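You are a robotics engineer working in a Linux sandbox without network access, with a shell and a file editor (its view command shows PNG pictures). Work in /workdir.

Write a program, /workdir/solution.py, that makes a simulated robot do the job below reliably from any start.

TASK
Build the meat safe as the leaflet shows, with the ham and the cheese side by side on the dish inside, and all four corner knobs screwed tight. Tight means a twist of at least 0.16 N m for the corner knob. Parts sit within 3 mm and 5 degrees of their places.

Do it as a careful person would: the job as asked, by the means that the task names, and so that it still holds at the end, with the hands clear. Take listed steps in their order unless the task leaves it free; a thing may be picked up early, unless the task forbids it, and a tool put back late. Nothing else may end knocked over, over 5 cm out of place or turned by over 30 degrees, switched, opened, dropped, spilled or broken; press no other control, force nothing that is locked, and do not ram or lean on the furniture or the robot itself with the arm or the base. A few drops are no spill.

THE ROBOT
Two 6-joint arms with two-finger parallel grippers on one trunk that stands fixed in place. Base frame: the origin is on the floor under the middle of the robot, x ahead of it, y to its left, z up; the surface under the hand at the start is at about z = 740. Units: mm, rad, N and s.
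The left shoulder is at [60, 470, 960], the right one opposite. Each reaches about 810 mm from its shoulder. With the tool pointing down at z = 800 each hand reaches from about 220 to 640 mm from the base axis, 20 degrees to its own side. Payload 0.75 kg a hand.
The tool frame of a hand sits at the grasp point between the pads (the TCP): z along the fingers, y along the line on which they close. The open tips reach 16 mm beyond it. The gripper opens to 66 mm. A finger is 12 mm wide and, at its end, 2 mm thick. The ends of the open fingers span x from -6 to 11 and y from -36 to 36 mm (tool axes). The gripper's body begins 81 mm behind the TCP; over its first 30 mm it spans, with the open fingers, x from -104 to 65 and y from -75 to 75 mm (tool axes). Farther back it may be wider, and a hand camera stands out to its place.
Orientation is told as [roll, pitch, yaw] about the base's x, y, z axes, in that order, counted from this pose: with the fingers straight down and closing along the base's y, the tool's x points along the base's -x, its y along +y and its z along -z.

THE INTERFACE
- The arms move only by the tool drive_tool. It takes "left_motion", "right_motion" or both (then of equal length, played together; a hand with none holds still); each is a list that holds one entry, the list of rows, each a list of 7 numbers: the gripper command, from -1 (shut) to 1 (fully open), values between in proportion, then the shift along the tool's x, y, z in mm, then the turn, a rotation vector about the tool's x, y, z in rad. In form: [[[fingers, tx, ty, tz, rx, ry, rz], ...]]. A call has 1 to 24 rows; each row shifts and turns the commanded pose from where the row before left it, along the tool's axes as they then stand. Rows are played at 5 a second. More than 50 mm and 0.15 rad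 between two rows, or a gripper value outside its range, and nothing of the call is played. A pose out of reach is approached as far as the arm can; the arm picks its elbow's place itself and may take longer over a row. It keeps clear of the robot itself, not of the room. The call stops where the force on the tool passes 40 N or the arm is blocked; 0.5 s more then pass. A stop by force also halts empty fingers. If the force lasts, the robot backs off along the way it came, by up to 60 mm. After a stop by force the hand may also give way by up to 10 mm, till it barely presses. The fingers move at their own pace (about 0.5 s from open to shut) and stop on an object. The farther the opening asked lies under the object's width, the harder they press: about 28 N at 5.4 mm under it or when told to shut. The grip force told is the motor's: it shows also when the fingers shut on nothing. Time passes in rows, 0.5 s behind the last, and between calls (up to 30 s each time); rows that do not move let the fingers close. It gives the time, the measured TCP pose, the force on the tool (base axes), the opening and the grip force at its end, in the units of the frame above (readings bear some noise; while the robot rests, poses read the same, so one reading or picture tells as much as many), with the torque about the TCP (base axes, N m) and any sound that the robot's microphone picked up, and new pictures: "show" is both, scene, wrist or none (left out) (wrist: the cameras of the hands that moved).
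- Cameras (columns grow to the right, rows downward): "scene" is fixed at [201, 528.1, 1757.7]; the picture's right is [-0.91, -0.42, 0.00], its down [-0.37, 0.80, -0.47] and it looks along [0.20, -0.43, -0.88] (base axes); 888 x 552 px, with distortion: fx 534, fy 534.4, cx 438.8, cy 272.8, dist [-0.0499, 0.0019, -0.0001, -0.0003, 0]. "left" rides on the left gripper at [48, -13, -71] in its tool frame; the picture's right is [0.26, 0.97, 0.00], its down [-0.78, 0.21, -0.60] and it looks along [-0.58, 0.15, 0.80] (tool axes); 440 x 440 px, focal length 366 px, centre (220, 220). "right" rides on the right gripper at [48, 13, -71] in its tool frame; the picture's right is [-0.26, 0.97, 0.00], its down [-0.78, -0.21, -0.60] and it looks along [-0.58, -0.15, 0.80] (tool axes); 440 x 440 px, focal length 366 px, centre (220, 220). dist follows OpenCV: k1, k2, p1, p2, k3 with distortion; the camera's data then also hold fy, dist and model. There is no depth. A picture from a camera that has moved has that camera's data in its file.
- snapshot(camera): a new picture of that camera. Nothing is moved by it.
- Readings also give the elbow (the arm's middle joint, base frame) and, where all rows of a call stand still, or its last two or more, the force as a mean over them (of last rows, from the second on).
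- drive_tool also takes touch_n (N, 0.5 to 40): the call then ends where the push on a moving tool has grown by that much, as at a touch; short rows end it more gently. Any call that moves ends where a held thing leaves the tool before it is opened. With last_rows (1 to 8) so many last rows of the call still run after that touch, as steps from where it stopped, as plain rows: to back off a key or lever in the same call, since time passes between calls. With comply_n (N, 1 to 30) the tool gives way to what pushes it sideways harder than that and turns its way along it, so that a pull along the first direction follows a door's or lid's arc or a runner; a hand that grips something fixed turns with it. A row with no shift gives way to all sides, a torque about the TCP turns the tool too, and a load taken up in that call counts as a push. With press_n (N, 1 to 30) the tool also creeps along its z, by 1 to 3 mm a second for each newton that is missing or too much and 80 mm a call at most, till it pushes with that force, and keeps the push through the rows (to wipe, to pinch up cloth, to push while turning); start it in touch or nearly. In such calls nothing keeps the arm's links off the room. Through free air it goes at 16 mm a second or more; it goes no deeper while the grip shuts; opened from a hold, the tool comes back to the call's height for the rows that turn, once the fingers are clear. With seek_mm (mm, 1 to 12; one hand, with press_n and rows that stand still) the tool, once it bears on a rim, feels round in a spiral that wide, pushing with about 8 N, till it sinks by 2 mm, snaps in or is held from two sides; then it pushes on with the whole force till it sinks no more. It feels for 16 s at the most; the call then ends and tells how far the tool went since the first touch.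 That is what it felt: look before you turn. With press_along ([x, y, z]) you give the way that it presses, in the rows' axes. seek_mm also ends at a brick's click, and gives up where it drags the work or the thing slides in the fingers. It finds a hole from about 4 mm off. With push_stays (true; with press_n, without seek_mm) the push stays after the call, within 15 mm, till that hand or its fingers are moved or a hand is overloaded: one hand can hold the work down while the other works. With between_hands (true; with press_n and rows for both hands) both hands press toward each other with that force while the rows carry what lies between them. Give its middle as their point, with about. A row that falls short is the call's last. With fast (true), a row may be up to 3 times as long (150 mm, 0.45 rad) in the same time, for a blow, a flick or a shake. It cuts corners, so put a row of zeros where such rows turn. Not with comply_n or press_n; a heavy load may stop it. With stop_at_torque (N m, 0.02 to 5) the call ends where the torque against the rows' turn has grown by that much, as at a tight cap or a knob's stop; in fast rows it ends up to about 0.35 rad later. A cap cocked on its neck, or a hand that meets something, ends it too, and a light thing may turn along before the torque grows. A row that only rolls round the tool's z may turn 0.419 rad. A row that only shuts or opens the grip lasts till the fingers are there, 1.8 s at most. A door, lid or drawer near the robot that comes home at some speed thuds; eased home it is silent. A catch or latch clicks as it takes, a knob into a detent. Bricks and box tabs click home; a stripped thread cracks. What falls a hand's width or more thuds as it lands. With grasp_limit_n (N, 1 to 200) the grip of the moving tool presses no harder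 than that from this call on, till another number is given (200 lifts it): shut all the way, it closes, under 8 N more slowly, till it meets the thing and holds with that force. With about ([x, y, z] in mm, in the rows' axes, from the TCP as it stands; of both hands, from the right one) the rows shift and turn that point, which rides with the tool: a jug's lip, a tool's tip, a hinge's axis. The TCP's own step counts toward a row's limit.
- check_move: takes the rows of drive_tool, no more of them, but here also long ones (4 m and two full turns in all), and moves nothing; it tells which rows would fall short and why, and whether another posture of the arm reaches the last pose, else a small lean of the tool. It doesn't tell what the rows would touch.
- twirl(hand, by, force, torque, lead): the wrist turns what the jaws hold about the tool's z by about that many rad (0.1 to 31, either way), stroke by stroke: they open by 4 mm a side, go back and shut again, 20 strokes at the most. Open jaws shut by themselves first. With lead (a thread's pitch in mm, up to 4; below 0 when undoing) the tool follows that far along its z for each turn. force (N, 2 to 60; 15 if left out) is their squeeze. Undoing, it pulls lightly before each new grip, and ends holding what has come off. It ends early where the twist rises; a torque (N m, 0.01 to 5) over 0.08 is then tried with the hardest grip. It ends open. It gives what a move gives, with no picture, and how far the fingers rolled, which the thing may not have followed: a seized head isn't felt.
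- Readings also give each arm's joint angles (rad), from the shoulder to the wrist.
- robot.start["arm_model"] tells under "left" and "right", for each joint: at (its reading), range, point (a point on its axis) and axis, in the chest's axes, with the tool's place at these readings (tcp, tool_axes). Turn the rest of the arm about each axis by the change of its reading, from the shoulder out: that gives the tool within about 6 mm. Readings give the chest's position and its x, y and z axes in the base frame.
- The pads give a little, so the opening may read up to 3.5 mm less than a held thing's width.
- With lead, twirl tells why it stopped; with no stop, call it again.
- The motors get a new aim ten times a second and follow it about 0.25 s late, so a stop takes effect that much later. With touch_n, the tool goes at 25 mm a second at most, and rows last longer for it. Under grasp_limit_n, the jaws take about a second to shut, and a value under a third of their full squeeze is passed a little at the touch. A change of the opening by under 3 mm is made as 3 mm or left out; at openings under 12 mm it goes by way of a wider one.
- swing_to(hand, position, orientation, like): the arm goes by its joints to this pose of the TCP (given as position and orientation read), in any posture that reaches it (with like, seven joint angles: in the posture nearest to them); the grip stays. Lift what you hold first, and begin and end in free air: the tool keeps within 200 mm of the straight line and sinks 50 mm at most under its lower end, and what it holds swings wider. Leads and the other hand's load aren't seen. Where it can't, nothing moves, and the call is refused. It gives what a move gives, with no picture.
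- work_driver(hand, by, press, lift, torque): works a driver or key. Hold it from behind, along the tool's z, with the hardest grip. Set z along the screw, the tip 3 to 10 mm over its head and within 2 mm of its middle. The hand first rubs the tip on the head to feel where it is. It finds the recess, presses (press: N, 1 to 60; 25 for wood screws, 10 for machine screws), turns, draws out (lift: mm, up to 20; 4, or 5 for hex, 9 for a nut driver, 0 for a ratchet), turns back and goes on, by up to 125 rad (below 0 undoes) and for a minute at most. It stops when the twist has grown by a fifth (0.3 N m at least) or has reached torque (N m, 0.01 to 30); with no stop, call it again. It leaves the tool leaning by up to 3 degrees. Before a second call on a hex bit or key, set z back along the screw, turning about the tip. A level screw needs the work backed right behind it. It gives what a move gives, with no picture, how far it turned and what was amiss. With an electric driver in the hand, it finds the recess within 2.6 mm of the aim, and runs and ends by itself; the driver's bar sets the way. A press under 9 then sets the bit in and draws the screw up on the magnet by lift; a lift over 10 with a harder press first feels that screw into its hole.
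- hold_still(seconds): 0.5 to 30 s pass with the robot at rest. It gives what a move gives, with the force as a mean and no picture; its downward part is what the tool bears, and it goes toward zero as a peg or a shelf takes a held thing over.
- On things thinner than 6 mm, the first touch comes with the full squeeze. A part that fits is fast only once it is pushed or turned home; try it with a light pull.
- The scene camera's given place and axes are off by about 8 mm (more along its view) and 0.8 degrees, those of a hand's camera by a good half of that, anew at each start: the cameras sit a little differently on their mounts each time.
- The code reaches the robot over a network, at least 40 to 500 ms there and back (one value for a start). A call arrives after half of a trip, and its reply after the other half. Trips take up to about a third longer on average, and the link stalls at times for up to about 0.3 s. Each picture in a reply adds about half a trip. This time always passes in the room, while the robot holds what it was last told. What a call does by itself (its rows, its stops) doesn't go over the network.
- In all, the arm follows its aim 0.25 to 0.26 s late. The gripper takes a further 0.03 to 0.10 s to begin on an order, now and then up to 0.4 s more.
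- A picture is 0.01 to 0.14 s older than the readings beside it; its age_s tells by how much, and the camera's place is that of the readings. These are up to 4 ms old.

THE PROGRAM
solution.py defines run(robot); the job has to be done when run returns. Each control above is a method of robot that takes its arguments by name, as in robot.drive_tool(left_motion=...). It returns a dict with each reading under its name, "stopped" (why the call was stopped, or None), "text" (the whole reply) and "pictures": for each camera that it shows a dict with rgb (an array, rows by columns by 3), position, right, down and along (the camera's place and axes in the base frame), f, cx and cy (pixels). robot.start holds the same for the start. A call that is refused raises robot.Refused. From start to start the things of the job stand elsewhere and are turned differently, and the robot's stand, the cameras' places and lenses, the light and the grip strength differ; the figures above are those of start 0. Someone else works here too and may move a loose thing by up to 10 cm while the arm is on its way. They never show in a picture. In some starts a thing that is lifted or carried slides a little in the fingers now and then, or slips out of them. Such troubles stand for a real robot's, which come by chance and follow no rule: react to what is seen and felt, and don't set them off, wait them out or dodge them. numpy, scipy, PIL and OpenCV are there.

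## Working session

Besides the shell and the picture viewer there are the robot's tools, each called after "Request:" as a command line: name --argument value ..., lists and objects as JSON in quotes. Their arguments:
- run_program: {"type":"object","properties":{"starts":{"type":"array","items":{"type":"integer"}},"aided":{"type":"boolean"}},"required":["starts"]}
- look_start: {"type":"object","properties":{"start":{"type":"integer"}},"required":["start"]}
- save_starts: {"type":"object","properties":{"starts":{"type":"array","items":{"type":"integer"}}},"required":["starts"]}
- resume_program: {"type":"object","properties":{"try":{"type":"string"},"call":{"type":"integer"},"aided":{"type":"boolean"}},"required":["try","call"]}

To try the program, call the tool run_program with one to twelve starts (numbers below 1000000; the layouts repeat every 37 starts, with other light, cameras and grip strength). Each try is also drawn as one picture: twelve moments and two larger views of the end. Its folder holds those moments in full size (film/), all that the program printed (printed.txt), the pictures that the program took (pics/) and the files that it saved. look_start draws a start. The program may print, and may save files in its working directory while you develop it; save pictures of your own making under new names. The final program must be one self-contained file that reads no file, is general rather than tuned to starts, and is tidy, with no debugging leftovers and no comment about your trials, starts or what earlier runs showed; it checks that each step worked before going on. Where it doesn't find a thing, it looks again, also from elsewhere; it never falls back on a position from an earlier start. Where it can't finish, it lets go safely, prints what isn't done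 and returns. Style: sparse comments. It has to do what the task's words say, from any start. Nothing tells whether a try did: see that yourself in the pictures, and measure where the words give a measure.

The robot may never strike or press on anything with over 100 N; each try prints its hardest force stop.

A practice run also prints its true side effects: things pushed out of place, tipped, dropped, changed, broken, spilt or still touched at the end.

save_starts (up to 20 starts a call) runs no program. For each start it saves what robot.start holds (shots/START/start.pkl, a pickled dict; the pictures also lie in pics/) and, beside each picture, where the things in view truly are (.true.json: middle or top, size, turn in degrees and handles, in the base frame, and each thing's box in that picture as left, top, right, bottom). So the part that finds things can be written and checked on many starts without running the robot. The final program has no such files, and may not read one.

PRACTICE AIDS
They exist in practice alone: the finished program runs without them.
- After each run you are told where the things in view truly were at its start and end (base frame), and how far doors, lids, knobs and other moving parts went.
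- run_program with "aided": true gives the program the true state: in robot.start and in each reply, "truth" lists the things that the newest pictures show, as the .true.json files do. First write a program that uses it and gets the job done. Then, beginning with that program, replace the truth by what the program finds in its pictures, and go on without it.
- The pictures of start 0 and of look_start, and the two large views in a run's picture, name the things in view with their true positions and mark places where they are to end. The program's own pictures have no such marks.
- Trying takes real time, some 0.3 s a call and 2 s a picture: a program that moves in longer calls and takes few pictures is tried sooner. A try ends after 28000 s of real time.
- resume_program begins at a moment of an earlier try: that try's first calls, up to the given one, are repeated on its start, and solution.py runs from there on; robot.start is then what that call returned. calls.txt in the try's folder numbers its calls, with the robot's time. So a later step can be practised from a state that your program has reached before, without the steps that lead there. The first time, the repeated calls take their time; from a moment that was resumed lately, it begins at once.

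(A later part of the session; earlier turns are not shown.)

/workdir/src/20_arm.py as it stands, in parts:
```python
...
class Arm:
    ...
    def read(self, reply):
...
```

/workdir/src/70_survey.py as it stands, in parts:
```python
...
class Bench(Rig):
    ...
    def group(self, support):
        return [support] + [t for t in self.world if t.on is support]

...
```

```bash
cd /workdir && python3 - <<'E'
import re,glob
for f in sorted(glob.glob('/workdir/runs/04[89]_start*/log.txt')):
    t=open(f).read()
    for blk in re.split(r'(?=PLAN )',t)[1:]:
        if blk.split()[1]!='panel': continue
        n=len(re.findall(r'try \d+',blk))
        if n>=5 or 'TROUBLE' in blk:
            print('=====',f[-20:-8],blk.split('\n')[0][:110])
            for m in re.finditer(r'study panel \S+ \S+( \d+\])? share (\S+) of (\d+) moved (\[[^\]]*\]).*\n\s+try (\d+) (.*)',blk):
                s=m.group(6); s=re.sub(r'study.*','ENTER',s)
                print('  ',m.group(5),m.group(2),re.sub(r'\s+',' ',m.group(4)),s[-105:])
            print('  ',re.findall(r'TROUBLE.*',blk), [x.split()[:1] for x in re.findall(r'entered \[([^\]]*)',blk)])
E
```

```text
===== 048_start213 PLAN panel left 0.0 tilt 0 [  0.   0. 118.]   to [97.  0.  0.] yaw 90.0 lean 0.0 call 588
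   0 0.78 [-0.75 0.04 8.52 0.64 0.46 -0.21] 133:-2.0(0.7) 130:-0.7(1.3) 129:-1.2(1.3) 128:-0.1(0.9) 120:+3.7(1.8) 120:+4.5(2.8) [ 0.1 -1.1 11.2]
   1 0.85 [-0.45 -0.06 0.16 0.38 0.31 -0.29] 133:+0.7(1.1) 130:-0.1(0.6) 129:-0.6(0.5) 120:+3.4(1.7) 120:+4.3(1.7) [ 1.4 -0.5  8.2]
   2 0.85 [-0.32 0.1 -0.01 0.15 0.22 -0.19] 133:-0.7(0.8) 130:-1.2(0.7) 129:-0.2(0.9) 128:-0.7(0.6) 120:+3.3(2.6) 120:+4.2(1.8) [-0.9 -0.9  8.7]
   3 0.88 [ 0.34 0.28 0.16 0.55 -0.01 -0.27] 0.6) 130:+0.1(0.5) 129:+0.4(0.9) 128:+0.8(1.0) 128:+0.3(0.5) 120:+3.2(1.5) 120:+4.1(2.4) [ 2.6 -2.3  8.1]
   4 0.90 [ 1.19 -0.05 -1.31 -0.84 -0.01 0.4 ] 133:-1.1(1.4) 130:-0.3(1.1) 129:-1.0(0.7) 120:-0.9(0.8) 116:-0.2(0.8)    ENTER
   [] [['-8.77']]
===== 048_start215 PLAN panel left 1.7 tilt 28 [-26.   0. 118.]   to [  0. -72.   0.] yaw 180.0 lean 0.0 call 393
   0 0.69 [-1.34 0.01 3.04 -0.96 4.18 0.01] 33:-3.5(0.9) 133:-0.0(1.1) 130:-1.2(1.2) 129:-0.8(1.1) 128:-4.0(0.3) 120:-1.8(0.6) 116:-1.4(1.7)    ENTER
   1 0.76 [-0.46 0.07 -1.09 -0.35 -4.61 0.1 ] 33:-4.2(2.0) 133:-3.6(1.7) 133:-1.2(1.5) 130:-0.2(0.8) 129:-1.0(0.2) 120:-2.0(1.1) 116:-1.0(1.7)    ENTER
   2 0.83 [ 1.26 0.24 -0.11 -0.33 -5.12 -0.21] 133:-1.1(1.4) 130:-1.3(0.7) 129:-0.0(0.5) 120:-0.4(1.3) 116:-1.5(0.7)    ENTER
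   3 0.69 [-2.06 0.12 -0.93 -0.22 -3.61 -0.07] 30:+0.6(1.2) 129:+1.7(1.1) 128:-0.5(1.4) 128:+0.1(1.6) 128:+3.1(0.7) 120:-0.1(1.1) 116:+0.8(1.5)    ENTER
   4 0.82 [-1.41 -0.01 -1.82 -0.54 -3.58 0.27] 133:-1.5(1.0) 130:+2.1(0.6) 129:-0.2(1.1) 128:+0.6(0.7) 120:+3.7(1.8) 120:+4.4(2.1) [ 6.1 -6.3  2.8]
   5 0.82 [-1.07 0.04 0.57 0.06 0.38 -0.05] 1.1) 128:+2.3(1.3) 128:+3.6(1.1) 128:+1.1(1.3) 128:-2.6(1.2) 120:+4.0(2.2) 120:+4.9(1.8) [ 5.9 -7.2  4.5]
   6 0.83 [ 0.09 -0.17 -0.08 -0.08 -0.26 -0.05] 133:+0.0(2.1) 130:+1.9(1.2) 129:+2.9(0.7) 120:-1.9(1.4) 116:-0.4(1.1)    ENTER
   [] [['-0.88'], ['0.32'], ['-1.58'], ['-0.1'], ['-8.4']]
===== 048_start221 PLAN panel left 7.1 tilt 46 [-39.   0. 118.]  handover to [-97.   0.   0.] yaw 90.0 lean 0.0 call 564
   0 0.91 [ 0.17 0.28 2.62 -0.09 -0.77 -0.52] 33:-0.3(0.7) 130:-1.0(0.5) 129:-1.7(0.9) 128:-1.9(0.9) 120:+4.0(3.2) 120:+2.5(2.7) 116:+2.7(3.9)    ENTER
   1 0.88 [-0.92 -0.23 0.08 -0.29 0.61 -0.08] 133:-0.8(0.9) 130:-1.5(0.3) 129:-0.7(2.2) 128:+0.5(0.5) 120:+3.6(2.2) 120:+2.5(2.7) [0.9 2.3 5.8]
   2 0.89 [-0.61 -0.04 -0.23 0.15 3.42 -0.05] 133:-2.1(0.5) 130:-1.2(1.2) 129:-1.3(0.4) 120:+4.0(1.5) 120:+3.8(2.9) [1.9 3.7 5.4]
   3 0.91 [ 0.14 0.22 -0.07 0.26 1.29 -0.14] 133:+0.3(1.0) 130:+0.7(0.9) 129:-0.9(1.7) 128:-1.3(0.2) 120:+0.6(0.8) 116:+0.3(0.8)    ENTER
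   4 0.94 [-1.14 0.24 1.16 0.23 1.41 0.28] 133:+0.4(1.1) 130:+2.0(1.1) 129:-2.5(0.5) 120:+0.7(0.5) 116:+0.9(1.4)    ENTER
   [] [['-12.17'], ['-7.16'], ['-7.57']]
===== 048_start223 PLAN panel left 0.0 tilt 0 [  0.   0. 118.]   to [97.  0.  0.] yaw 90.0 lean 0.0 call 585
   0 0.82 [-0.84 -1.5 1.15 0.52 0.51 0.78] 133:+0.6(0.9) 130:-0.9(0.6) 129:-0.3(0.9) 128:-0.5(0.1) 120:+3.4(0.9) 120:+4.4(2.2) [-1.   1.5  7.6]
   1 0.77 [-0.61 -0.71 -0.21 0.79 -0.22 -0.5 ] 133:-1.7(0.9) 130:-0.2(0.9) 129:-0.3(0.7) 120:+3.5(2.0) 120:+4.5(2.2) [ 1.3 -1.   8.4]
   2 0.78 [-0.23 -0.97 0.19 -0.33 0.12 -0.13] 133:+0.4(1.7) 130:+0.3(1.5) 129:-0.3(1.4) 128:-0.8(0.8) 120:+3.1(1.5) 120:+4.2(2.6) [ 0.7 -1.3 11.3]
   3 0.75 [ 0.08 -0.02 -0.37 -0.08 -0.18 -0.03] 133:-0.8(1.4) 130:+0.4(0.7) 129:-1.1(0.3) 120:+3.5(1.2) 120:+4.6(1.3) [-1.3  0.6  7.1]
   4 0.94 [ 1.03 0.33 -0.22 -0.97 0.1 0.74] 133:-1.2(1.6) 130:-0.0(1.1) 129:-0.5(0.7) 120:+1.6(1.6) 120:+1.5(1.4) 116:+1.5(2.5)    ENTER
   5 0.86 [ 0.63 -0.37 -0.24 0.25 -0.91 0.56] 133:-1.0(0.7) 130:-0.6(1.0) 129:-0.9(0.7) 120:+1.4(1.3) 116:+2.1(1.9)    ENTER
   6 0.73 [-0.06 0.05 -0.25 0.08 -1.72 0.28] 0.9) 129:+0.6(1.1) 128:-1.5(1.3) 128:+0.3(1.1) 128:+1.2(1.0) 120:+3.9(2.3) 120:+4.8(3.4) [ 0.5 -0.5  8. ]
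   7 0.75 [-0.14 0.01 -0.36 0.4 -0.32 0.14] 133:+1.4(0.7) 130:+0.4(0.5) 129:-0.0(0.7) 120:+4.1(2.7) 120:+5.1(3.8) [ 0.1 -1.2  9.5]
   8 0.84 [ 0.64 -1.43 0.34 0.34 -0.23 -0.41] 133:-0.2(0.4) 130:+0.8(0.3) 129:+1.6(0.4) 120:+3.8(4.1) 120:+4.7(4.6) [ 0.  -0.4  9.9]
   9 0.84 [ 0.45 0.62 0.68 0.73 -0.75 -0.74] 0.7) 129:-1.7(2.4) 128:-0.7(2.1) 128:+0.1(1.2) 128:-0.1(0.5) 120:+3.5(2.4) 120:+4.1(4.0) [-1.7  0.6  8.9]
   10 0.79 [ 0.43 0.24 -0.34 -0.37 -0.87 -0.43] 33:+0.0(0.9) 130:-0.7(1.0) 129:-1.5(1.0) 128:-0.8(0.7) 120:+2.6(2.1) 120:+1.5(1.9) 116:+3.3(2.3)    ENTER
   11 0.90 [-0.54 -0.36 0. -0.14 0.96 0. ] 133:-0.5(0.6) 130:-1.2(0.6) 129:-2.0(1.4) 128:-0.0(0.6) 120:+0.2(1.2) 116:+0.7(1.0)    ENTER
   [] [['0.67'], ['1.02'], ['-10.64'], ['-8.87']]
===== 049_start228 PLAN panel left 1.4 tilt 20 [  0.   0. 118.]   to [-97.   0.   0.] yaw -90.0 lean 0.0 call 475
   0 0.80 [-1.31 0.6 1.41 -0.47 0.03 -0.26] 33:-0.5(0.6) 130:-1.9(0.9) 129:-2.0(1.1) 128:-1.4(0.8) 120:+3.3(2.4) 120:+1.9(1.0) 116:+4.3(2.5)    ENTER
   1 0.78 [-0.28 -0.02 -0.35 0.31 -1.87 -0.09] 133:-1.8(1.0) 130:-0.6(1.2) 129:-1.1(0.5) 120:+3.0(1.0) 120:+4.0(2.2) [ 3.4 -7.6  4.6]
   2 0.85 [ 0.28 0.08 0.16 -0.06 -0.42 -0.08] TROUBLE the left arm cannot reach [ 371.    1. 1030.]
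   ['TROUBLE the left arm cannot reach [ 371.    1. 1030.]'] [['1.06']]
===== 049_start228 PLAN panel left 4.4 tilt 14 [  0.74  -0.78 119.48]   to [ -0.6 -71.8   7.9] yaw 0.2 lean 0.0 call 527
   0 0.92 [-1.9 0.51 1.77 0.47 0.74 -0.11] :+0.9(2.1) 18:+0.9(1.9) 18:+0.9(1.6) 18:+0.9(1.6) 18:+1.0(1.2) 10:+7.7(7.5) 10:+8.7(9.1) [-1.6 -2.7 13.3]
   1 0.90 [ 1.13 -0.77 -1.78 -1.92 0.64 0.47] :+1.9(2.2) 18:+1.9(2.3) 18:+1.9(2.2) 18:+2.1(1.7) 18:+2.1(1.4) 10:+8.9(9.7) 10:+9.8(8.7) [-2.1 -2.4 17.8]
   2 0.90 [-1.7 -0.01 -1.42 0.56 2.21 -1.42] 23:+1.3(0.3) 20:+2.0(2.2) 19:+2.5(2.5) 18:+3.4(2.9) 18:+3.4(3.0) [ 2.5  0.3 10.6]
   3 0.90 [-0.91 0. -0.21 0.96 1.81 -0.79] 23:+0.4(0.7) 20:+1.8(3.5) 19:+2.6(3.1) 18:+3.7(3.8) 18:+3.6(5.1) [-0.4 -0.8 12.7]
   4 0.85 [ 0.33 0.29 0.95 -1.24 1.03 1.35] +2.4(3.7) 18:+2.2(2.6) 18:+2.2(2.2) 18:+2.2(2.2) 18:+2.1(1.4) 10:+9.1(8.5) 10:+10.0(9.5) [-2.1 -2.2 18. ]
   5 0.85 [-1.48 -0.56 -2.81 0.78 2.73 -1.62] 23:+0.2(1.5) 20:+2.5(5.6) 19:+3.2(6.9) 18:+4.3(7.2) [-0.7 -2.  15.3]
   6 0.90 [-0.41 0.48 0.57 -0.43 2.16 0.11] 23:+0.5(2.9) 20:+2.0(3.4) 19:+2.9(3.6) 18:+3.8(3.3) 18:+3.8(3.2) [ 0.3 -0.8 14.8]
   7 0.94 [0.79 0.23 0.98 0.76 0.91 0.88] :+1.9(2.4) 18:+2.0(1.9) 18:+1.9(2.3) 18:+2.0(2.7) 18:+2.0(2.9) 10:+9.1(6.7) 10:+9.9(9.4) [-1.8 -2.8 19.8]
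   8 0.91 [ 0.03 0.36 0.85 -1.63 1.1 1.22] 23:+1.5(0.7) 20:-1.1(0.6) 19:-0.2(0.7) 10:+7.9(8.5) 10:+8.7(8.7) [-2.2 -1.9 18.6]
   9 0.84 [-0.93 0.25 -0.11 -1.41 1.1 -0.83] +0.2(1.5) 18:+1.0(1.3) 18:+0.7(1.8) 18:+0.7(3.2) 18:+0.7(0.7) 10:+7.7(6.5) 10:+8.5(10.0) [-1.  -1.7 17.1]
   10 0.93 [-0.21 0.07 0.49 -2.31 1.69 1.18] :-0.7(1.7) 20:-2.0(1.7) 19:-1.3(1.1) 18:+0.2(1.2) 18:-0.2(1.0) 10:+7.1(6.5) 10:+8.0(6.9) [-4.9 -1.  17.8]
   11 0.92 [-0.04 -0.26 -1.07 -0.33 0.77 -0.44] :-0.7(1.4) 19:+0.2(1.5) 18:+0.5(2.2) 18:+0.5(2.4) 18:+0.6(1.1) 10:+7.5(6.5) 10:+8.7(7.0) [-6.7 -1.1 18.2]
   ['TROUBLE the panel does not go in'] []
===== 049_start228 PLAN panel left 5.0 tilt 31 [ -3.63  -1.39 115.95]   to [ -0.6 -71.8   7.9] yaw 0.2 lean 0.0 call 685
   0 0.83 [ 0.48 -1.31 -1.34 1.05 1.11 1.92] :-3.8(2.1) 23:-3.3(3.2) 23:+1.3(1.2) 20:-0.7(0.3) 19:+0.5(0.6) 10:+8.2(6.9) 10:+9.2(7.5) [-3.3 -1.3 17.9]
   1 0.91 [-0.51 0.77 -0.49 -0.66 0.95 -0.75] :+1.3(2.0) 18:+1.3(1.9) 18:+1.4(1.9) 18:+1.3(1.9) 18:+1.4(2.1) 10:+8.3(5.4) 10:+9.2(7.7) [-1.2 -0.4 15.8]
   2 0.93 [-0.95 0.13 -0.35 -0.15 2.13 -0.01] :+1.7(2.1) 18:+1.5(1.6) 18:+1.5(2.0) 18:+1.4(2.2) 18:+1.5(1.7) 10:+8.4(5.5) 10:+9.3(6.5) [-1.5  1.  17.7]
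   3 0.91 [-0.32 -0.08 -1.47 0.21 1.77 -0.93] :+2.2(2.5) 18:+2.0(2.6) 18:+1.9(2.2) 18:+1.9(2.2) 18:+2.1(1.8) 10:+9.0(4.2) 10:+9.8(5.4) [-7.2  0.4 23.9]
   4 0.90 [0.76 0.06 0.68 1.86 0.29 0.3 ] 23:-3.7(1.8) 23:-1.3(1.6) 20:-0.8(3.4) 19:-0.4(0.6) 10:+7.8(4.4) 10:+8.7(5.3) [-4.1 -1.3 18. ]
   5 0.93 [-0.51 0.76 1.92 -0.75 -0.6 0.36] :+1.7(1.2) 19:-5.5(4.8) 18:-3.8(3.8) 18:-1.2(1.3) 18:-0.9(1.1) 10:-7.0(3.1) -0:-3.3(3.1) [-2.2 -0.6  8.8]
   [] []
===== 049_start229 PLAN panel left 0.0 tilt 0 [  0.   0. 118.]   to [97.  0.  0.] yaw 90.0 lean 0.0 call 549
   0 0.91 [ 0.57 -1.33 0.64 0.18 0.2 0.19] 133:+0.1(1.1) 130:+0.3(0.2) 129:-1.3(0.2) 120:+2.8(3.2) 120:+2.6(2.2) [ 3.1 -1.1  4.3]
   1 0.89 [-0.11 0.06 -0.23 0.75 -3.14 0.1 ] 133:+0.3(1.7) 130:-1.9(0.8) 129:-3.1(0.6) 120:+3.9(1.4) 120:+4.9(3.1) [ 1.2 -1.4 11.7]
   2 0.91 [ 0.1 0. -0.31 0.3 -0.44 0.21] 133:+0.2(0.2) 130:+0.7(0.0) 129:-1.7(0.8) 120:+0.2(1.4) 116:+2.4(1.8)    ENTER
   3 0.83 [-0.63 -0.47 -1.27 -0.15 -0.16 0.42] 133:-0.1(1.3) 130:-0.2(1.0) 129:-0.7(1.3) 128:+0.7(0.8) 120:+4.2(3.9) 120:+5.3(4.2) [ 1.  -2.3 11.2]
   4 0.90 [ 1.62 0.9 0.12 -0.71 -0.27 -1.24] 133:+1.1(0.4) 130:+1.1(0.8) 129:+1.8(0.5) 120:-1.0(0.5) 116:-0.5(0.4)    ENTER
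   [] [['2.25'], ['-9.23']]
===== 049_start230 PLAN panel left 0.8 tilt 11 [-13.   0. 118.]   to [ 0. 72.  0.] yaw 180.0 lean 0.0 call 650
   0 0.87 [ 2.23 0.29 -0.34 -0.38 0.04 0.64] 133:-4.1(2.2) 133:-2.4(2.0) 130:+0.5(2.2) 129:+3.6(0.7) 120:+3.8(1.8) 120:+4.7(1.7) [ 3.5 -7.   4.7]
   1 0.88 [ 3.03 0.25 -0.2 0.39 0.1 -0.33] 133:-1.2(1.2) 130:-0.7(1.8) 129:+0.5(1.8) 128:+1.7(0.8) 120:+2.4(0.8) 120:+3.2(0.9) [ 2.7 -7.5  3.5]
   2 0.91 [-0.38 0.05 -0.12 0.22 0.89 0.01] 133:-3.4(2.5) 133:-2.9(3.6) 130:-0.4(0.9) 129:-0.2(0.4) 120:+3.0(2.0) 120:+3.8(1.6) [ 3.3 -6.7  3.1]
   3 0.83 [-0.6 0.1 -0.05 -0.2 -0.06 -0.14] 28:+3.0(2.4) 128:+1.8(1.9) 128:-0.1(3.7) 128:+0.2(3.1) 120:+2.2(2.1) 120:+2.4(2.7) 116:+2.0(1.9)    ENTER
   4 0.87 [-3.29 -0.45 -1.48 -0.47 -1.04 0.25] TROUBLE the left arm cannot reach [ 302.  -37. 1027.]
   ['TROUBLE the left arm cannot reach [ 302.  -37. 1027.]'] [['1.11']]
===== 049_start230 PLAN panel left 3.8 tilt 7 [-10.61  -0.41 117.23]   to [ -0.4 -23.5   7.8] yaw -0.2 lean 0.0 call 739
   0 0.81 [-0.42 0.95 7.35 0.21 4.03 -0.01] :+0.7(1.3) 18:+0.8(1.4) 18:+0.8(1.5) 18:+0.8(1.3) 18:+0.7(1.0) 10:+7.8(5.8) 10:+8.6(7.6) [-7.4  1.2 17.2]
   1 0.87 [ 0.11 -0.23 0.56 -1.39 0.69 -0.23] :+1.5(1.3) 19:-2.1(2.1) 18:-2.0(1.5) 18:+0.2(1.9) 18:+0.2(1.0) 10:+7.3(4.2) 10:+8.2(6.2) [-5.1  1.5 16.4]
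   2 0.84 [-0.32 -0.1 -0.22 0.23 0.91 -0.02] 23:-0.3(0.6) 20:-0.6(1.9) 19:+0.1(0.8) 10:+7.1(4.4) 10:+8.3(6.0) [-4.7  0.4 17.8]
   3 0.83 [-0.08 -0.08 -0.42 -0.28 0.75 0.1 ] 23:-2.3(2.2) 20:-0.4(1.8) 19:-0.3(1.4) 18:+0.4(0.7) 10:+7.5(4.2) 10:+8.4(6.8) [-5.4 -0.9 14.9]
   4 0.90 [-0.29 0.53 -0.62 -0.03 1.2 0.5 ] 18:+0.7(2.2) 18:-1.8(1.8) 18:-1.5(1.0) 10:+0.0(0.8) 6:+0.0(1.4) 2:-0.0(1.3) -2:+0.8(0.7) [ 0.5 -0.6  1.3]
   [] []
===== 049_start230 PLAN panel left 0.8 tilt 11 [-13.   0. 118.]   to [ 0. 72.  0.] yaw 180.0 lean 0.0 call 815
   0 0.79 [ 2.48 0.16 -0.82 -1.19 -0.02 0.58] 33:-2.2(1.3) 130:-2.2(1.5) 129:+0.8(1.6) 128:+1.8(0.3) 120:+3.1(0.8) 120:+0.2(0.3) 116:-1.4(1.3)    ENTER
   1 0.92 [ 0.81 0.21 1.92 -0.09 -0.24 0.34] 1.0) 130:-1.1(1.0) 129:-1.2(2.2) 128:+0.5(1.3) 128:+3.8(0.6) 120:+4.6(2.3) 120:+5.5(1.8) [-0.8  2.4  4.3]
   2 0.90 [-0.15 0.01 -0.32 -0.08 0.19 -0.13] 133:-2.3(1.1) 130:+0.7(1.5) 129:-0.3(0.6) 120:+4.8(2.1) 120:+5.7(2.1) [-1.8  5.1  4.8]
   3 0.93 [-0.05 0.03 -0.08 0.78 0.46 -0.05] 133:-1.0(1.2) 130:-1.4(1.8) 129:-2.2(1.3) 128:-0.7(0.6) 120:+5.0(1.6) 120:+5.9(2.0) [-0.5  1.4  6.1]
   4 0.82 [ 1.76 -0.39 0.96 1.08 0.38 0.31] 133:-3.0(0.9) 133:+4.3(1.6) 130:-2.5(0.8) 129:-1.2(0.8) 120:-0.9(0.6) 116:-0.9(0.8)    ENTER
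   [] [['-8.8'], ['-7.59']]
===== 049_start231 PLAN panel left 8.0 tilt 20 [-13.   0. 118.]  handover to [  0. -72.   0.] yaw 180.0 lean 0.0 call 437
   0 0.87 [-1.57 0.3 -0.18 -0.44 0.09 0.34] .7(2.1) 133:-3.6(2.1) 133:+1.7(1.2) 130:-1.1(0.7) 129:-1.0(0.4) 120:+3.1(0.8) 120:+4.1(1.0) [7.1 3.8 2.5]
   1 0.95 [ 1.13 -0.49 -1.01 -0.16 -3.67 0.09] 133:+1.3(2.7) 130:+0.1(0.8) 129:-0.8(0.3) 120:+2.9(2.7) 120:+3.0(1.6) [7.8 2.7 2.4]
   2 0.84 [ 0.06 0.17 0.03 0.25 0.59 -0.11] .8(0.9) 128:-0.8(2.3) 128:+1.9(1.2) 128:-3.4(1.4) 128:+1.3(0.9) 120:+6.5(4.1) 120:+7.5(4.1) [5.2 1.8 9.2]
   3 0.83 [ 2.34 -0.06 2.78 -0.73 0.76 -0.08] .0(1.1) 133:+1.5(0.7) 130:-1.7(0.6) 129:+1.0(1.6) 128:+2.0(0.9) 120:+4.6(2.1) 120:+4.8(2.8) [2.  1.6 4.2]
   4 0.90 [-1.63 0.59 -1.1 0.54 -3.4 -0.02] 133:-0.3(0.8) 130:+1.8(0.6) 129:-4.7(1.0) 128:-0.6(0.3) 120:+5.1(2.0) 120:+5.7(1.8) [-4.  -2.1  1.8]
   5 0.88 [-1.12 0.11 -0.37 -0.5 -0.41 -0.74] 33:-3.1(1.8) 133:-2.1(0.4) 130:+0.3(0.4) 129:+1.6(1.6) 128:-2.0(0.8) 120:-0.2(0.6) 116:+0.3(0.6)    ENTER
   6 0.90 [-0.9 -0.16 -0.11 -0.49 -0.3 -0.06] 33:+0.5(0.6) 130:-2.8(0.5) 129:-0.1(2.0) 128:+0.3(1.3) 128:-0.1(1.0) 120:-0.1(0.4) 116:+1.4(0.5)    ENTER
   7 0.94 [-0.26 -0.06 -1.04 -0.65 -0.27 0.07] 133:+0.5(1.2) 130:-2.1(0.2) 129:-3.3(2.4) 128:-1.0(0.3) 120:+4.2(1.0) 120:+4.2(1.1) [5.1 2.2 0.3]
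   8 0.92 [ 4.86 -0.19 1.42 0.02 0.32 0.33] .2(1.3) 130:-1.1(1.0) 129:-1.2(1.5) 128:-0.2(2.3) 128:+0.4(0.6) 120:+7.1(2.7) 120:+6.8(3.5) [2.6 1.4 4.4]
   9 0.88 [-1.54 -0.26 -0.44 0.14 0.11 0.26] 0.6) 129:-1.4(1.3) 128:-0.6(1.5) 128:-1.0(1.1) 128:-0.5(0.9) 120:+4.3(2.7) 120:+4.2(3.1) [-4.  -0.5  4.5]
   10 0.89 [ 3.01 0.02 -0.4 -0.31 -1.24 -0.39] 5.6) 128:+0.6(6.4) 128:+0.8(4.5) 128:+1.7(5.0) 128:-0.9(4.8) 120:+5.5(4.3) 120:+6.0(4.7) [-0.5  2.8  5.4]
   11 0.73 [ 5.64 0.1 -2.94 1.11 -1.04 -0.83] 133:-2.0(1.9) 130:-0.5(1.2) 129:-1.7(0.8) 120:+6.3(3.1) 120:+4.4(2.2) [-0.6  0.7  4.5]
   ['TROUBLE the panel does not go in'] [['-7.58'], ['-6.01']]
===== 049_start231 PLAN panel left 0.7 tilt 0 [-13.64   0.   117.14]   to [  0.4 -23.5   7.2] yaw 0.1 lean 0.0 call 703
   0 0.64 [ 0.14 -0.47 9.76 -0.06 -1.31 0.03] 23:-1.8(1.6) 20:+0.9(0.5) 19:-0.0(1.1) 18:+1.1(0.9) 10:+8.0(3.4) 10:+9.0(3.5) [-2.9  0.4 13.8]
   1 0.81 [-0.49 -0.15 -0.65 0.1 -0.82 0.02] :+1.1(0.8) 20:+0.4(1.2) 19:+0.1(1.1) 18:+1.0(1.2) 18:+1.1(0.9) 10:+8.3(2.1) 10:+9.5(3.4) [-2.2  0.9 15.3]
   2 0.83 [ 0.08 0.13 -0.22 0.36 -0.97 -0.27] 23:-1.0(1.4) 20:-0.3(1.0) 19:+0.2(0.6) 10:+8.2(2.6) 10:+9.4(3.3) [-3.1  1.8 15.9]
   3 0.85 [ 0.57 -0.1 -0.37 0.05 -1.05 0.08] 23:+0.0(0.8) 20:+0.3(0.9) 19:+0.4(0.7) 10:+8.5(3.2) 10:+9.4(4.2) [-3.4  1.8 15.6]
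   4 0.79 [ 0.42 -0.26 -0.74 -0.33 -0.86 -0.11] +1.6(1.8) 18:+1.6(1.8) 18:+1.6(1.7) 18:+1.6(1.7) 18:+1.6(1.4) 10:+9.0(3.3) 10:+10.0(3.8) [-4.2  1.5 16.5]
   5 0.63 [ 0.03 0.1 -1.56 0.06 -0.78 0.06] 23:-1.8(1.7) 20:+1.0(0.2) 19:+1.6(1.2) 18:+2.6(1.5) 18:+2.6(1.8) 18:+3.1(1.3) [-2.7  0.6  8. ]
   6 0.77 [-0.12 0.16 1.12 -0.06 -0.61 0.05] :+1.4(1.8) 18:+1.4(1.8) 18:+1.4(1.7) 18:+1.4(1.7) 18:+1.4(1.7) 10:+8.8(3.5) 10:+9.8(3.8) [-4.8  1.2 19.3]
   7 0.80 [ 0.3 -0.12 -0.01 0.15 -0.78 -0. ] 6) 18:-4.5(2.8) 18:-2.5(1.8) 18:-1.3(1.8) 18:+0.4(0.7) 10:-2.4(2.5) 4:-3.3(2.3) 0:-0.5(1.3) [0.5 0.3 0.8]
   [] []
===== 049_start231 PLAN panel left 6.1 tilt 46 [-26.   0. 118.]  handover to [-97.   0.   0.] yaw 90.0 lean 0.0 call 930
   0 0.92 [-1.06 0.81 3.72 -0.19 3.09 -0.76] 133:-1.2(0.8) 130:-0.0(1.1) 129:+0.8(0.5) 120:+3.9(2.7) 120:+5.0(3.7) [1.4 1.3 8.1]
   1 0.93 [-0.45 -0.66 0.02 -0.82 -0.27 -0.91] 133:-1.3(0.9) 130:-1.2(0.9) 129:-0.7(0.9) 128:+0.4(0.4) 120:+3.6(3.6) 120:+4.6(3.6) [1.6 1.3 9. ]
   2 0.96 [ 0.12 -0.33 0.15 -0.7 -0.51 0.24] 133:+0.8(0.6) 130:+0.1(0.9) 129:+0.3(1.0) 128:-1.7(0.9) 120:+3.4(1.5) 120:+4.3(3.8) [2.  1.2 8.1]
   3 0.96 [ 0.22 -0.23 0.13 -0.11 -0.49 0.26] 0.8) 130:+1.2(0.5) 129:-1.2(1.8) 128:-0.7(1.6) 128:-0.5(0.4) 120:+3.5(2.4) 120:+4.5(3.4) [ 0.5 -0.3  7.8]
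   4 0.93 [ 1.18 0.37 -0.48 1.05 -0.43 1.1 ] 133:-0.3(0.6) 130:+0.2(0.6) 129:-0.5(0.4) 120:+2.8(2.5) 120:+3.2(2.5) [0.5 1.3 4.8]
   5 0.92 [ 0.03 0.64 0.2 -0.23 2.46 -0.08] .1(1.4) 129:-0.5(1.0) 128:-0.9(1.3) 128:-1.2(1.9) 128:+0.3(1.0) 120:+4.1(3.7) 120:+4.9(3.7) [0.9 0.4 8.6]
   6 0.92 [-0.12 -0.14 -0.14 0.09 -0.66 0.18] 133:+0.5(0.8) 130:+0.9(0.3) 129:-0.9(0.6) 120:+3.6(2.3) 120:+2.6(0.9) [-1.9 -0.7  4.6]
   7 0.92 [-0.22 0.07 0.07 0.11 2.8 0.09] 0.8) 130:-2.2(0.4) 129:-2.2(0.9) 128:-1.3(1.1) 128:+2.0(0.9) 120:+3.5(2.7) 120:+3.6(2.7) [-0.6  0.1  4.2]
   8 0.92 [-1.32 0.11 0.47 0.57 1.31 -0.54] 33:-0.8(2.1) 130:-0.1(1.5) 129:-0.9(0.9) 128:+0.1(0.9) 120:+1.7(1.2) 120:+1.3(0.6) 116:-0.5(0.5)    ENTER
   [] [['-8.45']]
===== 049_start231 PLAN panel left 7.2 tilt 28 [-39.   0. 118.]  handover to [97.  0.  0.] yaw 90.0 lean 0.0 call 1110
   0 0.72 [-6.23 -0.19 3.77 -0.82 1.97 -0.29] .9(1.7) 129:-1.3(0.9) 128:-0.7(1.8) 128:+4.3(1.4) 128:+4.1(0.5) 120:+3.6(2.9) 120:+4.3(3.9) [3.4 5.5 9.3]
   1 0.78 [ 0.22 0.03 0.22 0.05 -0.9 -1.09] .2(0.5) 129:-1.6(1.9) 128:-1.9(1.3) 128:-2.7(2.3) 128:-0.4(0.9) 120:+4.0(2.0) 120:+4.4(2.1) [3.4 7.8 3.9]
   2 0.82 [-0.17 0.02 -0.04 0.2 -0.55 -0.27] 133:-1.3(1.2) 130:-3.0(0.7) 129:-1.9(0.8) 120:+3.6(1.6) 120:+4.2(2.9) [3.1 3.4 5.4]
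   3 0.84 [ 0.29 -0.04 -0.34 -0.17 -0.74 0.33] 133:+2.5(1.4) 130:-1.0(1.2) 129:-1.3(1.1) 128:-2.7(0.7) 120:+3.9(2.0) 120:+4.5(3.1) [1.8 3.4 3.9]
   4 0.76 [ 0.09 -0.45 -0.07 -0. -0.24 1.1 ] .5(0.8) 133:+0.1(0.6) 130:+2.3(1.3) 129:+3.9(1.5) 128:+1.2(0.9) 120:+3.9(1.1) 120:+4.7(2.4) [3.8 7.5 4. ]
   5 0.81 [ 0.31 0.23 -0.06 0.36 0.12 -0.67] 33:-3.9(1.7) 133:-1.8(1.8) 130:-2.0(1.5) 129:-1.6(1.7) 128:-0.5(0.7) 120:-0.8(0.9) 116:+0.2(0.7)    ENTER
   [] [['-8.14']]
```

```bash
cd /workdir && cat src/10_math.py src/20_arm.py
```

```text
"""Builds the meat safe with both arms. Units: mm, rad, N; poses are 4x4 matrices."""
import collections
import itertools
from contextlib import suppress
from functools import partial

import cv2
import numpy as np
from scipy.optimize import least_squares
from scipy.spatial.transform import Rotation

inv = np.linalg.inv
norm = np.linalg.norm
rad = np.radians
TABLE = 740.0
DOWN = np.diag([-1.0, 1.0, -1.0])


class Failed(Exception):
    """A step could not be done."""


class Again(Failed):
    """A step went wrong in a way that another go may mend; lost is a thing that has to be looked for."""

    def __init__(self, what, lost=None):
        super().__init__(what)
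        self.lost = lost


# ---------------------------------------------------------------- geometry

def rot_x(a):
    c, s = np.cos(a), np.sin(a)
    return np.array([[1, 0, 0], [0, c, -s], [0, s, c]])


def rot_y(a):
    c, s = np.cos(a), np.sin(a)
    return np.array([[c, 0, s], [0, 1, 0], [-s, 0, c]])


def rot_z(a):
    c, s = np.cos(a), np.sin(a)
    return np.array([[c, -s, 0], [s, c, 0], [0, 0, 1]])


def pose(p=(0, 0, 0), R=None):
    T = np.eye(4)
    T[:3, 3] = p
    if R is not None:
        T[:3, :3] = R
    return T


def flat(x, y, z, yaw=0.0):
    return pose((x, y, z), rot_z(yaw))


def twist(v):
    return pose(v[:3], cv2.Rodrigues(np.array(v[3:6], float))[0])


def untwist(T):
    return np.r_[T[:3, 3], Rotation.from_matrix(T[:3, :3]).as_rotvec()]


def apply(T, points):
    return np.asarray(points, float) @ T[:3, :3].T + T[:3, 3]


def shifted(T, d):
    return pose(T[:3, 3] + d, T[:3, :3])


def raised(T, dz):
    return shifted(T, (0, 0, dz))


def blend(A, B, t):
    turn = untwist(inv(A) @ B)[3:]
    return pose(A[:3, 3] * (1 - t) + B[:3, 3] * t, A[:3, :3] @ cv2.Rodrigues(turn * t)[0])


def wrap(a, period=2 * np.pi):
    return (a + period / 2) % period - period / 2


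def yaw_of(T):
    return np.arctan2(T[1, 0], T[0, 0])


def lean_of(T):
    return np.arccos(np.clip(T[2, 2], -1, 1))


def hand(p, yaw=0.0, tilt=0.0, roll=0.0):
    """Tool pose: fingers down, then tipped by tilt toward the heading yaw."""
    return pose(p, rot_z(yaw) @ rot_y(-tilt) @ rot_x(roll) @ DOWN)


def boxes(*corners):
    """Boxes given by their low and high corners, each as a 3x5 array of axes, middle and half sizes."""
    return np.array([np.c_[np.eye(3), np.add(a, b) / 2, np.abs(np.subtract(b, a)) / 2] for a, b in corners]).reshape(-1, 3, 5)


def moved(T, B):
    out = np.concatenate([T[:3, :3] @ B[:, :, :4], B[:, :, 4:]], axis=2)
    out[:, :, 3] += T[:3, 3]
    return out


def gap(A, B, enough=60.0):
    """The least separation of any box of A from any of B; below zero where they overlap."""
    d = B[None, :, :, 3] - A[:, None, :, 3]
    rough = (np.abs(np.einsum("abi,bij->abj", d, B[:, :, :3])) - B[:, :, 4]).max(2) - norm(A[:, :, 4], axis=1)[:, None]
    i, j = np.nonzero(rough < enough)
    if not len(i):
        return enough
    a, b = A[i], B[j]
    u, v = a[:, :, :3].transpose(0, 2, 1), b[:, :, :3].transpose(0, 2, 1)
    axes = np.concatenate([u, v, np.cross(u[:, :, None], v[:, None]).reshape(-1, 9, 3) + 1e-9], axis=1)
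    axes /= norm(axes, axis=2, keepdims=True)
    apart = np.abs(axes @ d[i, j][..., None]) - np.abs(axes @ a[:, :, :3]) @ a[:, :, 4:] - np.abs(axes @ b[:, :, :3]) @ b[:, :, 4:]
    return min(enough, apart.max(1).min())


def hidden(points, eye, B):
    """Which points the boxes hide from the eye."""
    start = np.einsum("pbi,bij->pbj", points[:, None] - B[:, :, 3], B[:, :, :3])
    ray = np.einsum("bi,bij->bj", eye - B[:, :, 3], B[:, :, :3]) - start + 1e-9
    a, b = (0.35 - B[:, :, 4] - start) / ray, (B[:, :, 4] - 0.35 - start) / ray
    enter, leave = np.minimum(a, b).max(2), np.maximum(a, b).min(2)
    return ((enter < leave) & (leave > 0) & (enter < 1)).any(1)


# ---------------------------------------------------------------- arms

UPPER = np.array([59.55, 0.0, 300.0])
FOREARM = 300.0
TOOL = 199.8
OPEN = 66.0
LOW = np.array([-3.0, -1.7, 0.52, -2.9, 0.22, -2.99])
HIGH = np.array([3.0, 1.21, 3.0, 2.9, 2.14, 2.99])
SOFTNESS = np.array([0, 18, 33, 42, 40, 0]) * 1e-6
FINGER = boxes(((-7.5, 0, 16), (8.5, 4.5, 9)), ((-10.5, 0, 9), (10.5, 9, -3)), ((-15, 0, -3), (15, 15, -20)),
               ((-20, 0, -20), (20, 23, -40)), ((-25, 0, -40), (25, 31, -62)))
GRIPPER = boxes(((-22, -75, -60), (22, 75, -105)), ((35, -33, -62), (66, 33, -97)), ((-105, -25, -86), (-45, 25, -142)),
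                ((-60, -34, -81), (50, 34, -135)), ((-34, -34, -135), (34, 34, -225)))
LIMB = boxes(((-32, -32, -20), (32, 32, FOREARM + 20)))


def fingers(opening):
    one = moved(pose((0, opening / 2, 0)), FINGER)
    return np.concatenate([one, moved(pose(R=np.diag([1.0, -1.0, 1.0])), one)])


class Arm:
    """One arm: its calibrated kinematics, and motion that allows for sag and joint friction."""

    def __init__(self, rig, side):
        self.rig, self.side = rig, side
        model = rig.robot.start["arm_model"][side]
        self.shoulder = np.add(model["point"][1], (0, 0, round(rig.robot.start["chest position"][2])))
        self.sign = np.sign(model["axis"][0][2])
        self.read(rig.robot.start)
        picture = rig.robot.start["pictures"][side]
        self.nominal_mount = inv(self.forward(self.q)) @ camera_pose(picture)
        self.calibrate(np.zeros(17))
        self.bias = np.array([0, -8, 0, 0, 1, 0]) * 1e-3
        self.band = np.array([5, 11, 8.5, 3, 3, 5]) * 1e-3
        self.cmd = self.q + self.sag(self.q)
        self.synced = False
        self.opening = OPEN
        self.held = None
        self.reserved = boxes()

    def calibrate(self, v):
        """v: joint offsets (6), camera mount error (6), shift (3) and tilt (2) of the arm's foot."""
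        self.errors = v
        self.mount = self.nominal_mount @ twist(v[6:12])
        self.root = pose(self.shoulder) @ twist(np.r_[v[12:17], 0]) @ pose(-self.shoulder)
        self.unroot = inv(self.root)

    def links(self, q):
        A = rot_z(self.sign * q[0]) @ rot_y(q[1])
        B = A @ rot_y(q[2])
        R = B @ rot_z(self.sign * q[3]) @ rot_y(q[4]) @ rot_z(self.sign * q[5])
        elbow = self.shoulder + A @ UPPER
        wrist = elbow + B[:, 2] * FOREARM
        return pose(elbow, B), pose(wrist + R[:, 2] * TOOL, R)

    def forward(self, q):
        return self.links(q)[1]

    def body(self, q=None, opening=None, load=None):
        """Boxes round forearm, gripper and fingers, and round a load given in the tool's axes."""
        forearm, T = (self.root @ link for link in self.links((self.q if q is None else q) + self.errors[:6]))
        parts = [GRIPPER, fingers(self.width if opening is None else opening)] + ([] if load is None else [load])
        return np.concatenate([moved(forearm, LIMB), moved(T, np.concatenate(parts))])

    def inverse(self, T):
        w = T[:3, 3] - TOOL * T[:3, 2] - self.shoulder
        upper, kink = norm(UPPER), np.arctan2(UPPER[0], UPPER[2])
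        c = (w @ w - upper ** 2 - FOREARM ** 2) / (2 * upper * FOREARM)
        if abs(c) >= 1:
            return None
        bend, waist = np.arccos(c), np.arctan2(w[1], w[0])
        lift = np.arctan2(norm(w[:2]), w[2]) - np.arctan2(FOREARM * np.sin(bend), upper + FOREARM * c)
        M = (rot_z(waist) @ rot_y(lift + bend)).T @ T[:3, :3]
        return np.array([self.sign * waist, lift - kink, bend + kink, self.sign * np.arctan2(M[1, 2], M[0, 2]),
                         np.arccos(np.clip(M[2, 2], -1, 1)), self.sign * np.arctan2(M[2, 1], -M[2, 0])])

    def tool(self, q=None):
        """Where the TCP truly is at the readings q."""
        return self.root @ self.forward((self.q if q is None else q) + self.errors[:6])

    def heading(self, point):
        return np.arctan2(*(point - self.shoulder)[1::-1])

    def joints(self, T, margin=0.0):
        """The readings at which the TCP truly is at T, or None if out of reach."""
        q = self.inverse(self.unroot @ T)
        if q is None:
            return None
        q = q - self.errors[:6]
        room = margin * np.array([0, 0.2, 1, 1, 1, 0.7])
        return q if np.all(q > LOW + room) and np.all(q < HIGH - room) else None

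    def read(self, reply):
        side = self.side
        q = np.array(reply[side + "_joint angles"])[[0, 1, 3, 4, 5, 6]]
        told = pose(reply[side + "_position"], Rotation.from_euler("xyz", reply[side + "_orientation"]).as_matrix() @ DOWN)
        here = self.forward(q)
        weight = np.array([14, 14, 14, 2500, 2500, 2500])
        J = np.array([untwist(inv(here) @ self.forward(q + 1e-5 * e)) / 1e-5 * weight for e in np.eye(6)]).T
        self.q = q + np.linalg.solve(J.T @ J + 2500 ** 2 * np.eye(6), J.T @ (untwist(inv(here) @ told) * weight))
        self.width = reply[side + "_grip_width"]
        self.force = np.array(reply[side + "_wrist_force"])
        self.twist = reply[side + "_moment"][2]

    def jacobian(self, q):
        return np.array([self.forward(q + 1e-4 * e)[:3, 3] for e in np.eye(6)] - self.forward(q)[:3, 3]).T / 1e-4

    def sag(self, q):
        """How far the command has to lie beyond q to bear the arm's weight."""
        return self.bias + self.jacobian(q)[2] * SOFTNESS

    def lose_sync(self):
        self.cmd, self.synced = self.q + self.sag(self.q), False

    def sync(self):
        """In free air, makes the commanded pose known again."""
        if not self.synced:
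            with suppress(Again):
                self.swing(self.q)

    def swing(self, q):
        cmd = q + self.sag(q)
        T = self.forward(cmd)
        angles = Rotation.from_matrix(T[:3, :3] @ DOWN).as_euler("xyz")
        self.rig.call("swing_to", hand=self.side, position=T[:3, 3].tolist(), orientation=angles.tolist(),
                      like=np.insert(cmd, 2, 0).tolist())
        self.cmd, self.synced = cmd, True

    def drive(self, steps, **options):
        rows = [[2 * self.opening / OPEN - 1, *map(float, step)] for step in steps]
        for k in range(0, len(rows), 24):
            reply = self.rig.call("drive_tool", **{self.side + "_motion": [rows[k:k + 24]]}, **options)
            if reply["stopped"]:
                self.lose_sync()
                raise Again(f"{self.side} arm stopped: {reply['stopped']}")

    def play(self, cmds, rest=0):
        """Drives through the commanded joint angles cmds, one row each."""
        steps, T = [], self.forward(self.cmd)
        for cmd in cmds:
            goal = self.forward(cmd)
            step = untwist(inv(T) @ goal)
            parts = int(max(norm(step[:3]) / 49, norm(step[3:]) / 0.148)) + 1
            way = [blend(T, goal, k / parts) for k in range(parts + 1)]
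            steps += [untwist(inv(a) @ b) for a, b in zip(way, way[1:])]
            T, self.cmd = goal, cmd
        self.drive(steps + [[0] * 6] * rest)

    def roll(self, turn, rest=0):
        """Turns the tool about its own z, by the last joint alone."""
        count = int(abs(turn) / 0.41) + 1
        self.cmd = self.cmd + (0, 0, 0, 0, 0, self.sign * turn)
        self.drive([[0, 0, 0, 0, 0, turn / count]] * count + [[0] * 6] * rest)

    def line(self, q, goal, step):
        """Joint angles along the straight way from q to the pose goal; None if the way leaves the arm's reach."""
        start = self.tool(q)
        gap = untwist(inv(start) @ goal)
        count = int(max(norm(gap[:3]) / step, norm(gap[3:]) / min(0.13, step / 150))) + 1
        way = [self.joints(blend(start, goal, k / count), -0.04) for k in range(1, count + 1)]
        if any(w is None for w in way) or np.abs(np.diff([q] + way, axis=0)).max() > 0.4:
            return None
        return way

    def follow(self, way, rest=0, free=True):
        """Goes through the joint angles of way, leading each joint by its friction, which it learns in free air."""
        cmds, last = [], self.q
        lead = np.clip(self.cmd - self.q - self.sag(self.q), -self.band, self.band)
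        for q in way:
            lead = np.clip(lead + 4 * (q - last), -self.band, self.band)
            cmds.append(q + self.sag(q) + lead)
            last = q
        self.play(cmds, rest)
        if free and self.synced and last[2] > LOW[2] + 0.08 and norm(self.tool()[:3, 3] - self.tool(last)[:3, 3]) < 14:
            whole = np.clip(last - self.q, -0.02, 0.02) * (np.abs(lead) > 0.95 * self.band)
            miss = np.clip(whole, -0.007, 0.007)
            self.bias = self.bias + 0.2 * miss + 0.4 * (whole - miss)
            self.band = np.clip(self.band + 0.06 * miss * np.sign(lead), 0.001, 0.03)

    def move(self, *goals, step=25.0, rest=0, free=True):
        """Straight moves, step mm a row."""
        way = [self.q]
        for goal in goals:
            part = self.line(way[-1], goal, step)
            if part is None:
                raise Again(f"the {self.side} arm cannot reach {goal[:3, 3].round()}")
            way += part
        self.follow(way[1:], rest, free)

    def jaws(self, opening, force=200, rest=2):
        self.opening = float(np.clip(opening, 0, OPEN))
        self.drive([[0] * 6] * rest, grasp_limit_n=force)


def camera_pose(picture):
    u, _, vt = np.linalg.svd(np.array([picture["right"], picture["down"], picture["along"]], float).T)
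    return pose(picture["position"], u @ vt)
```

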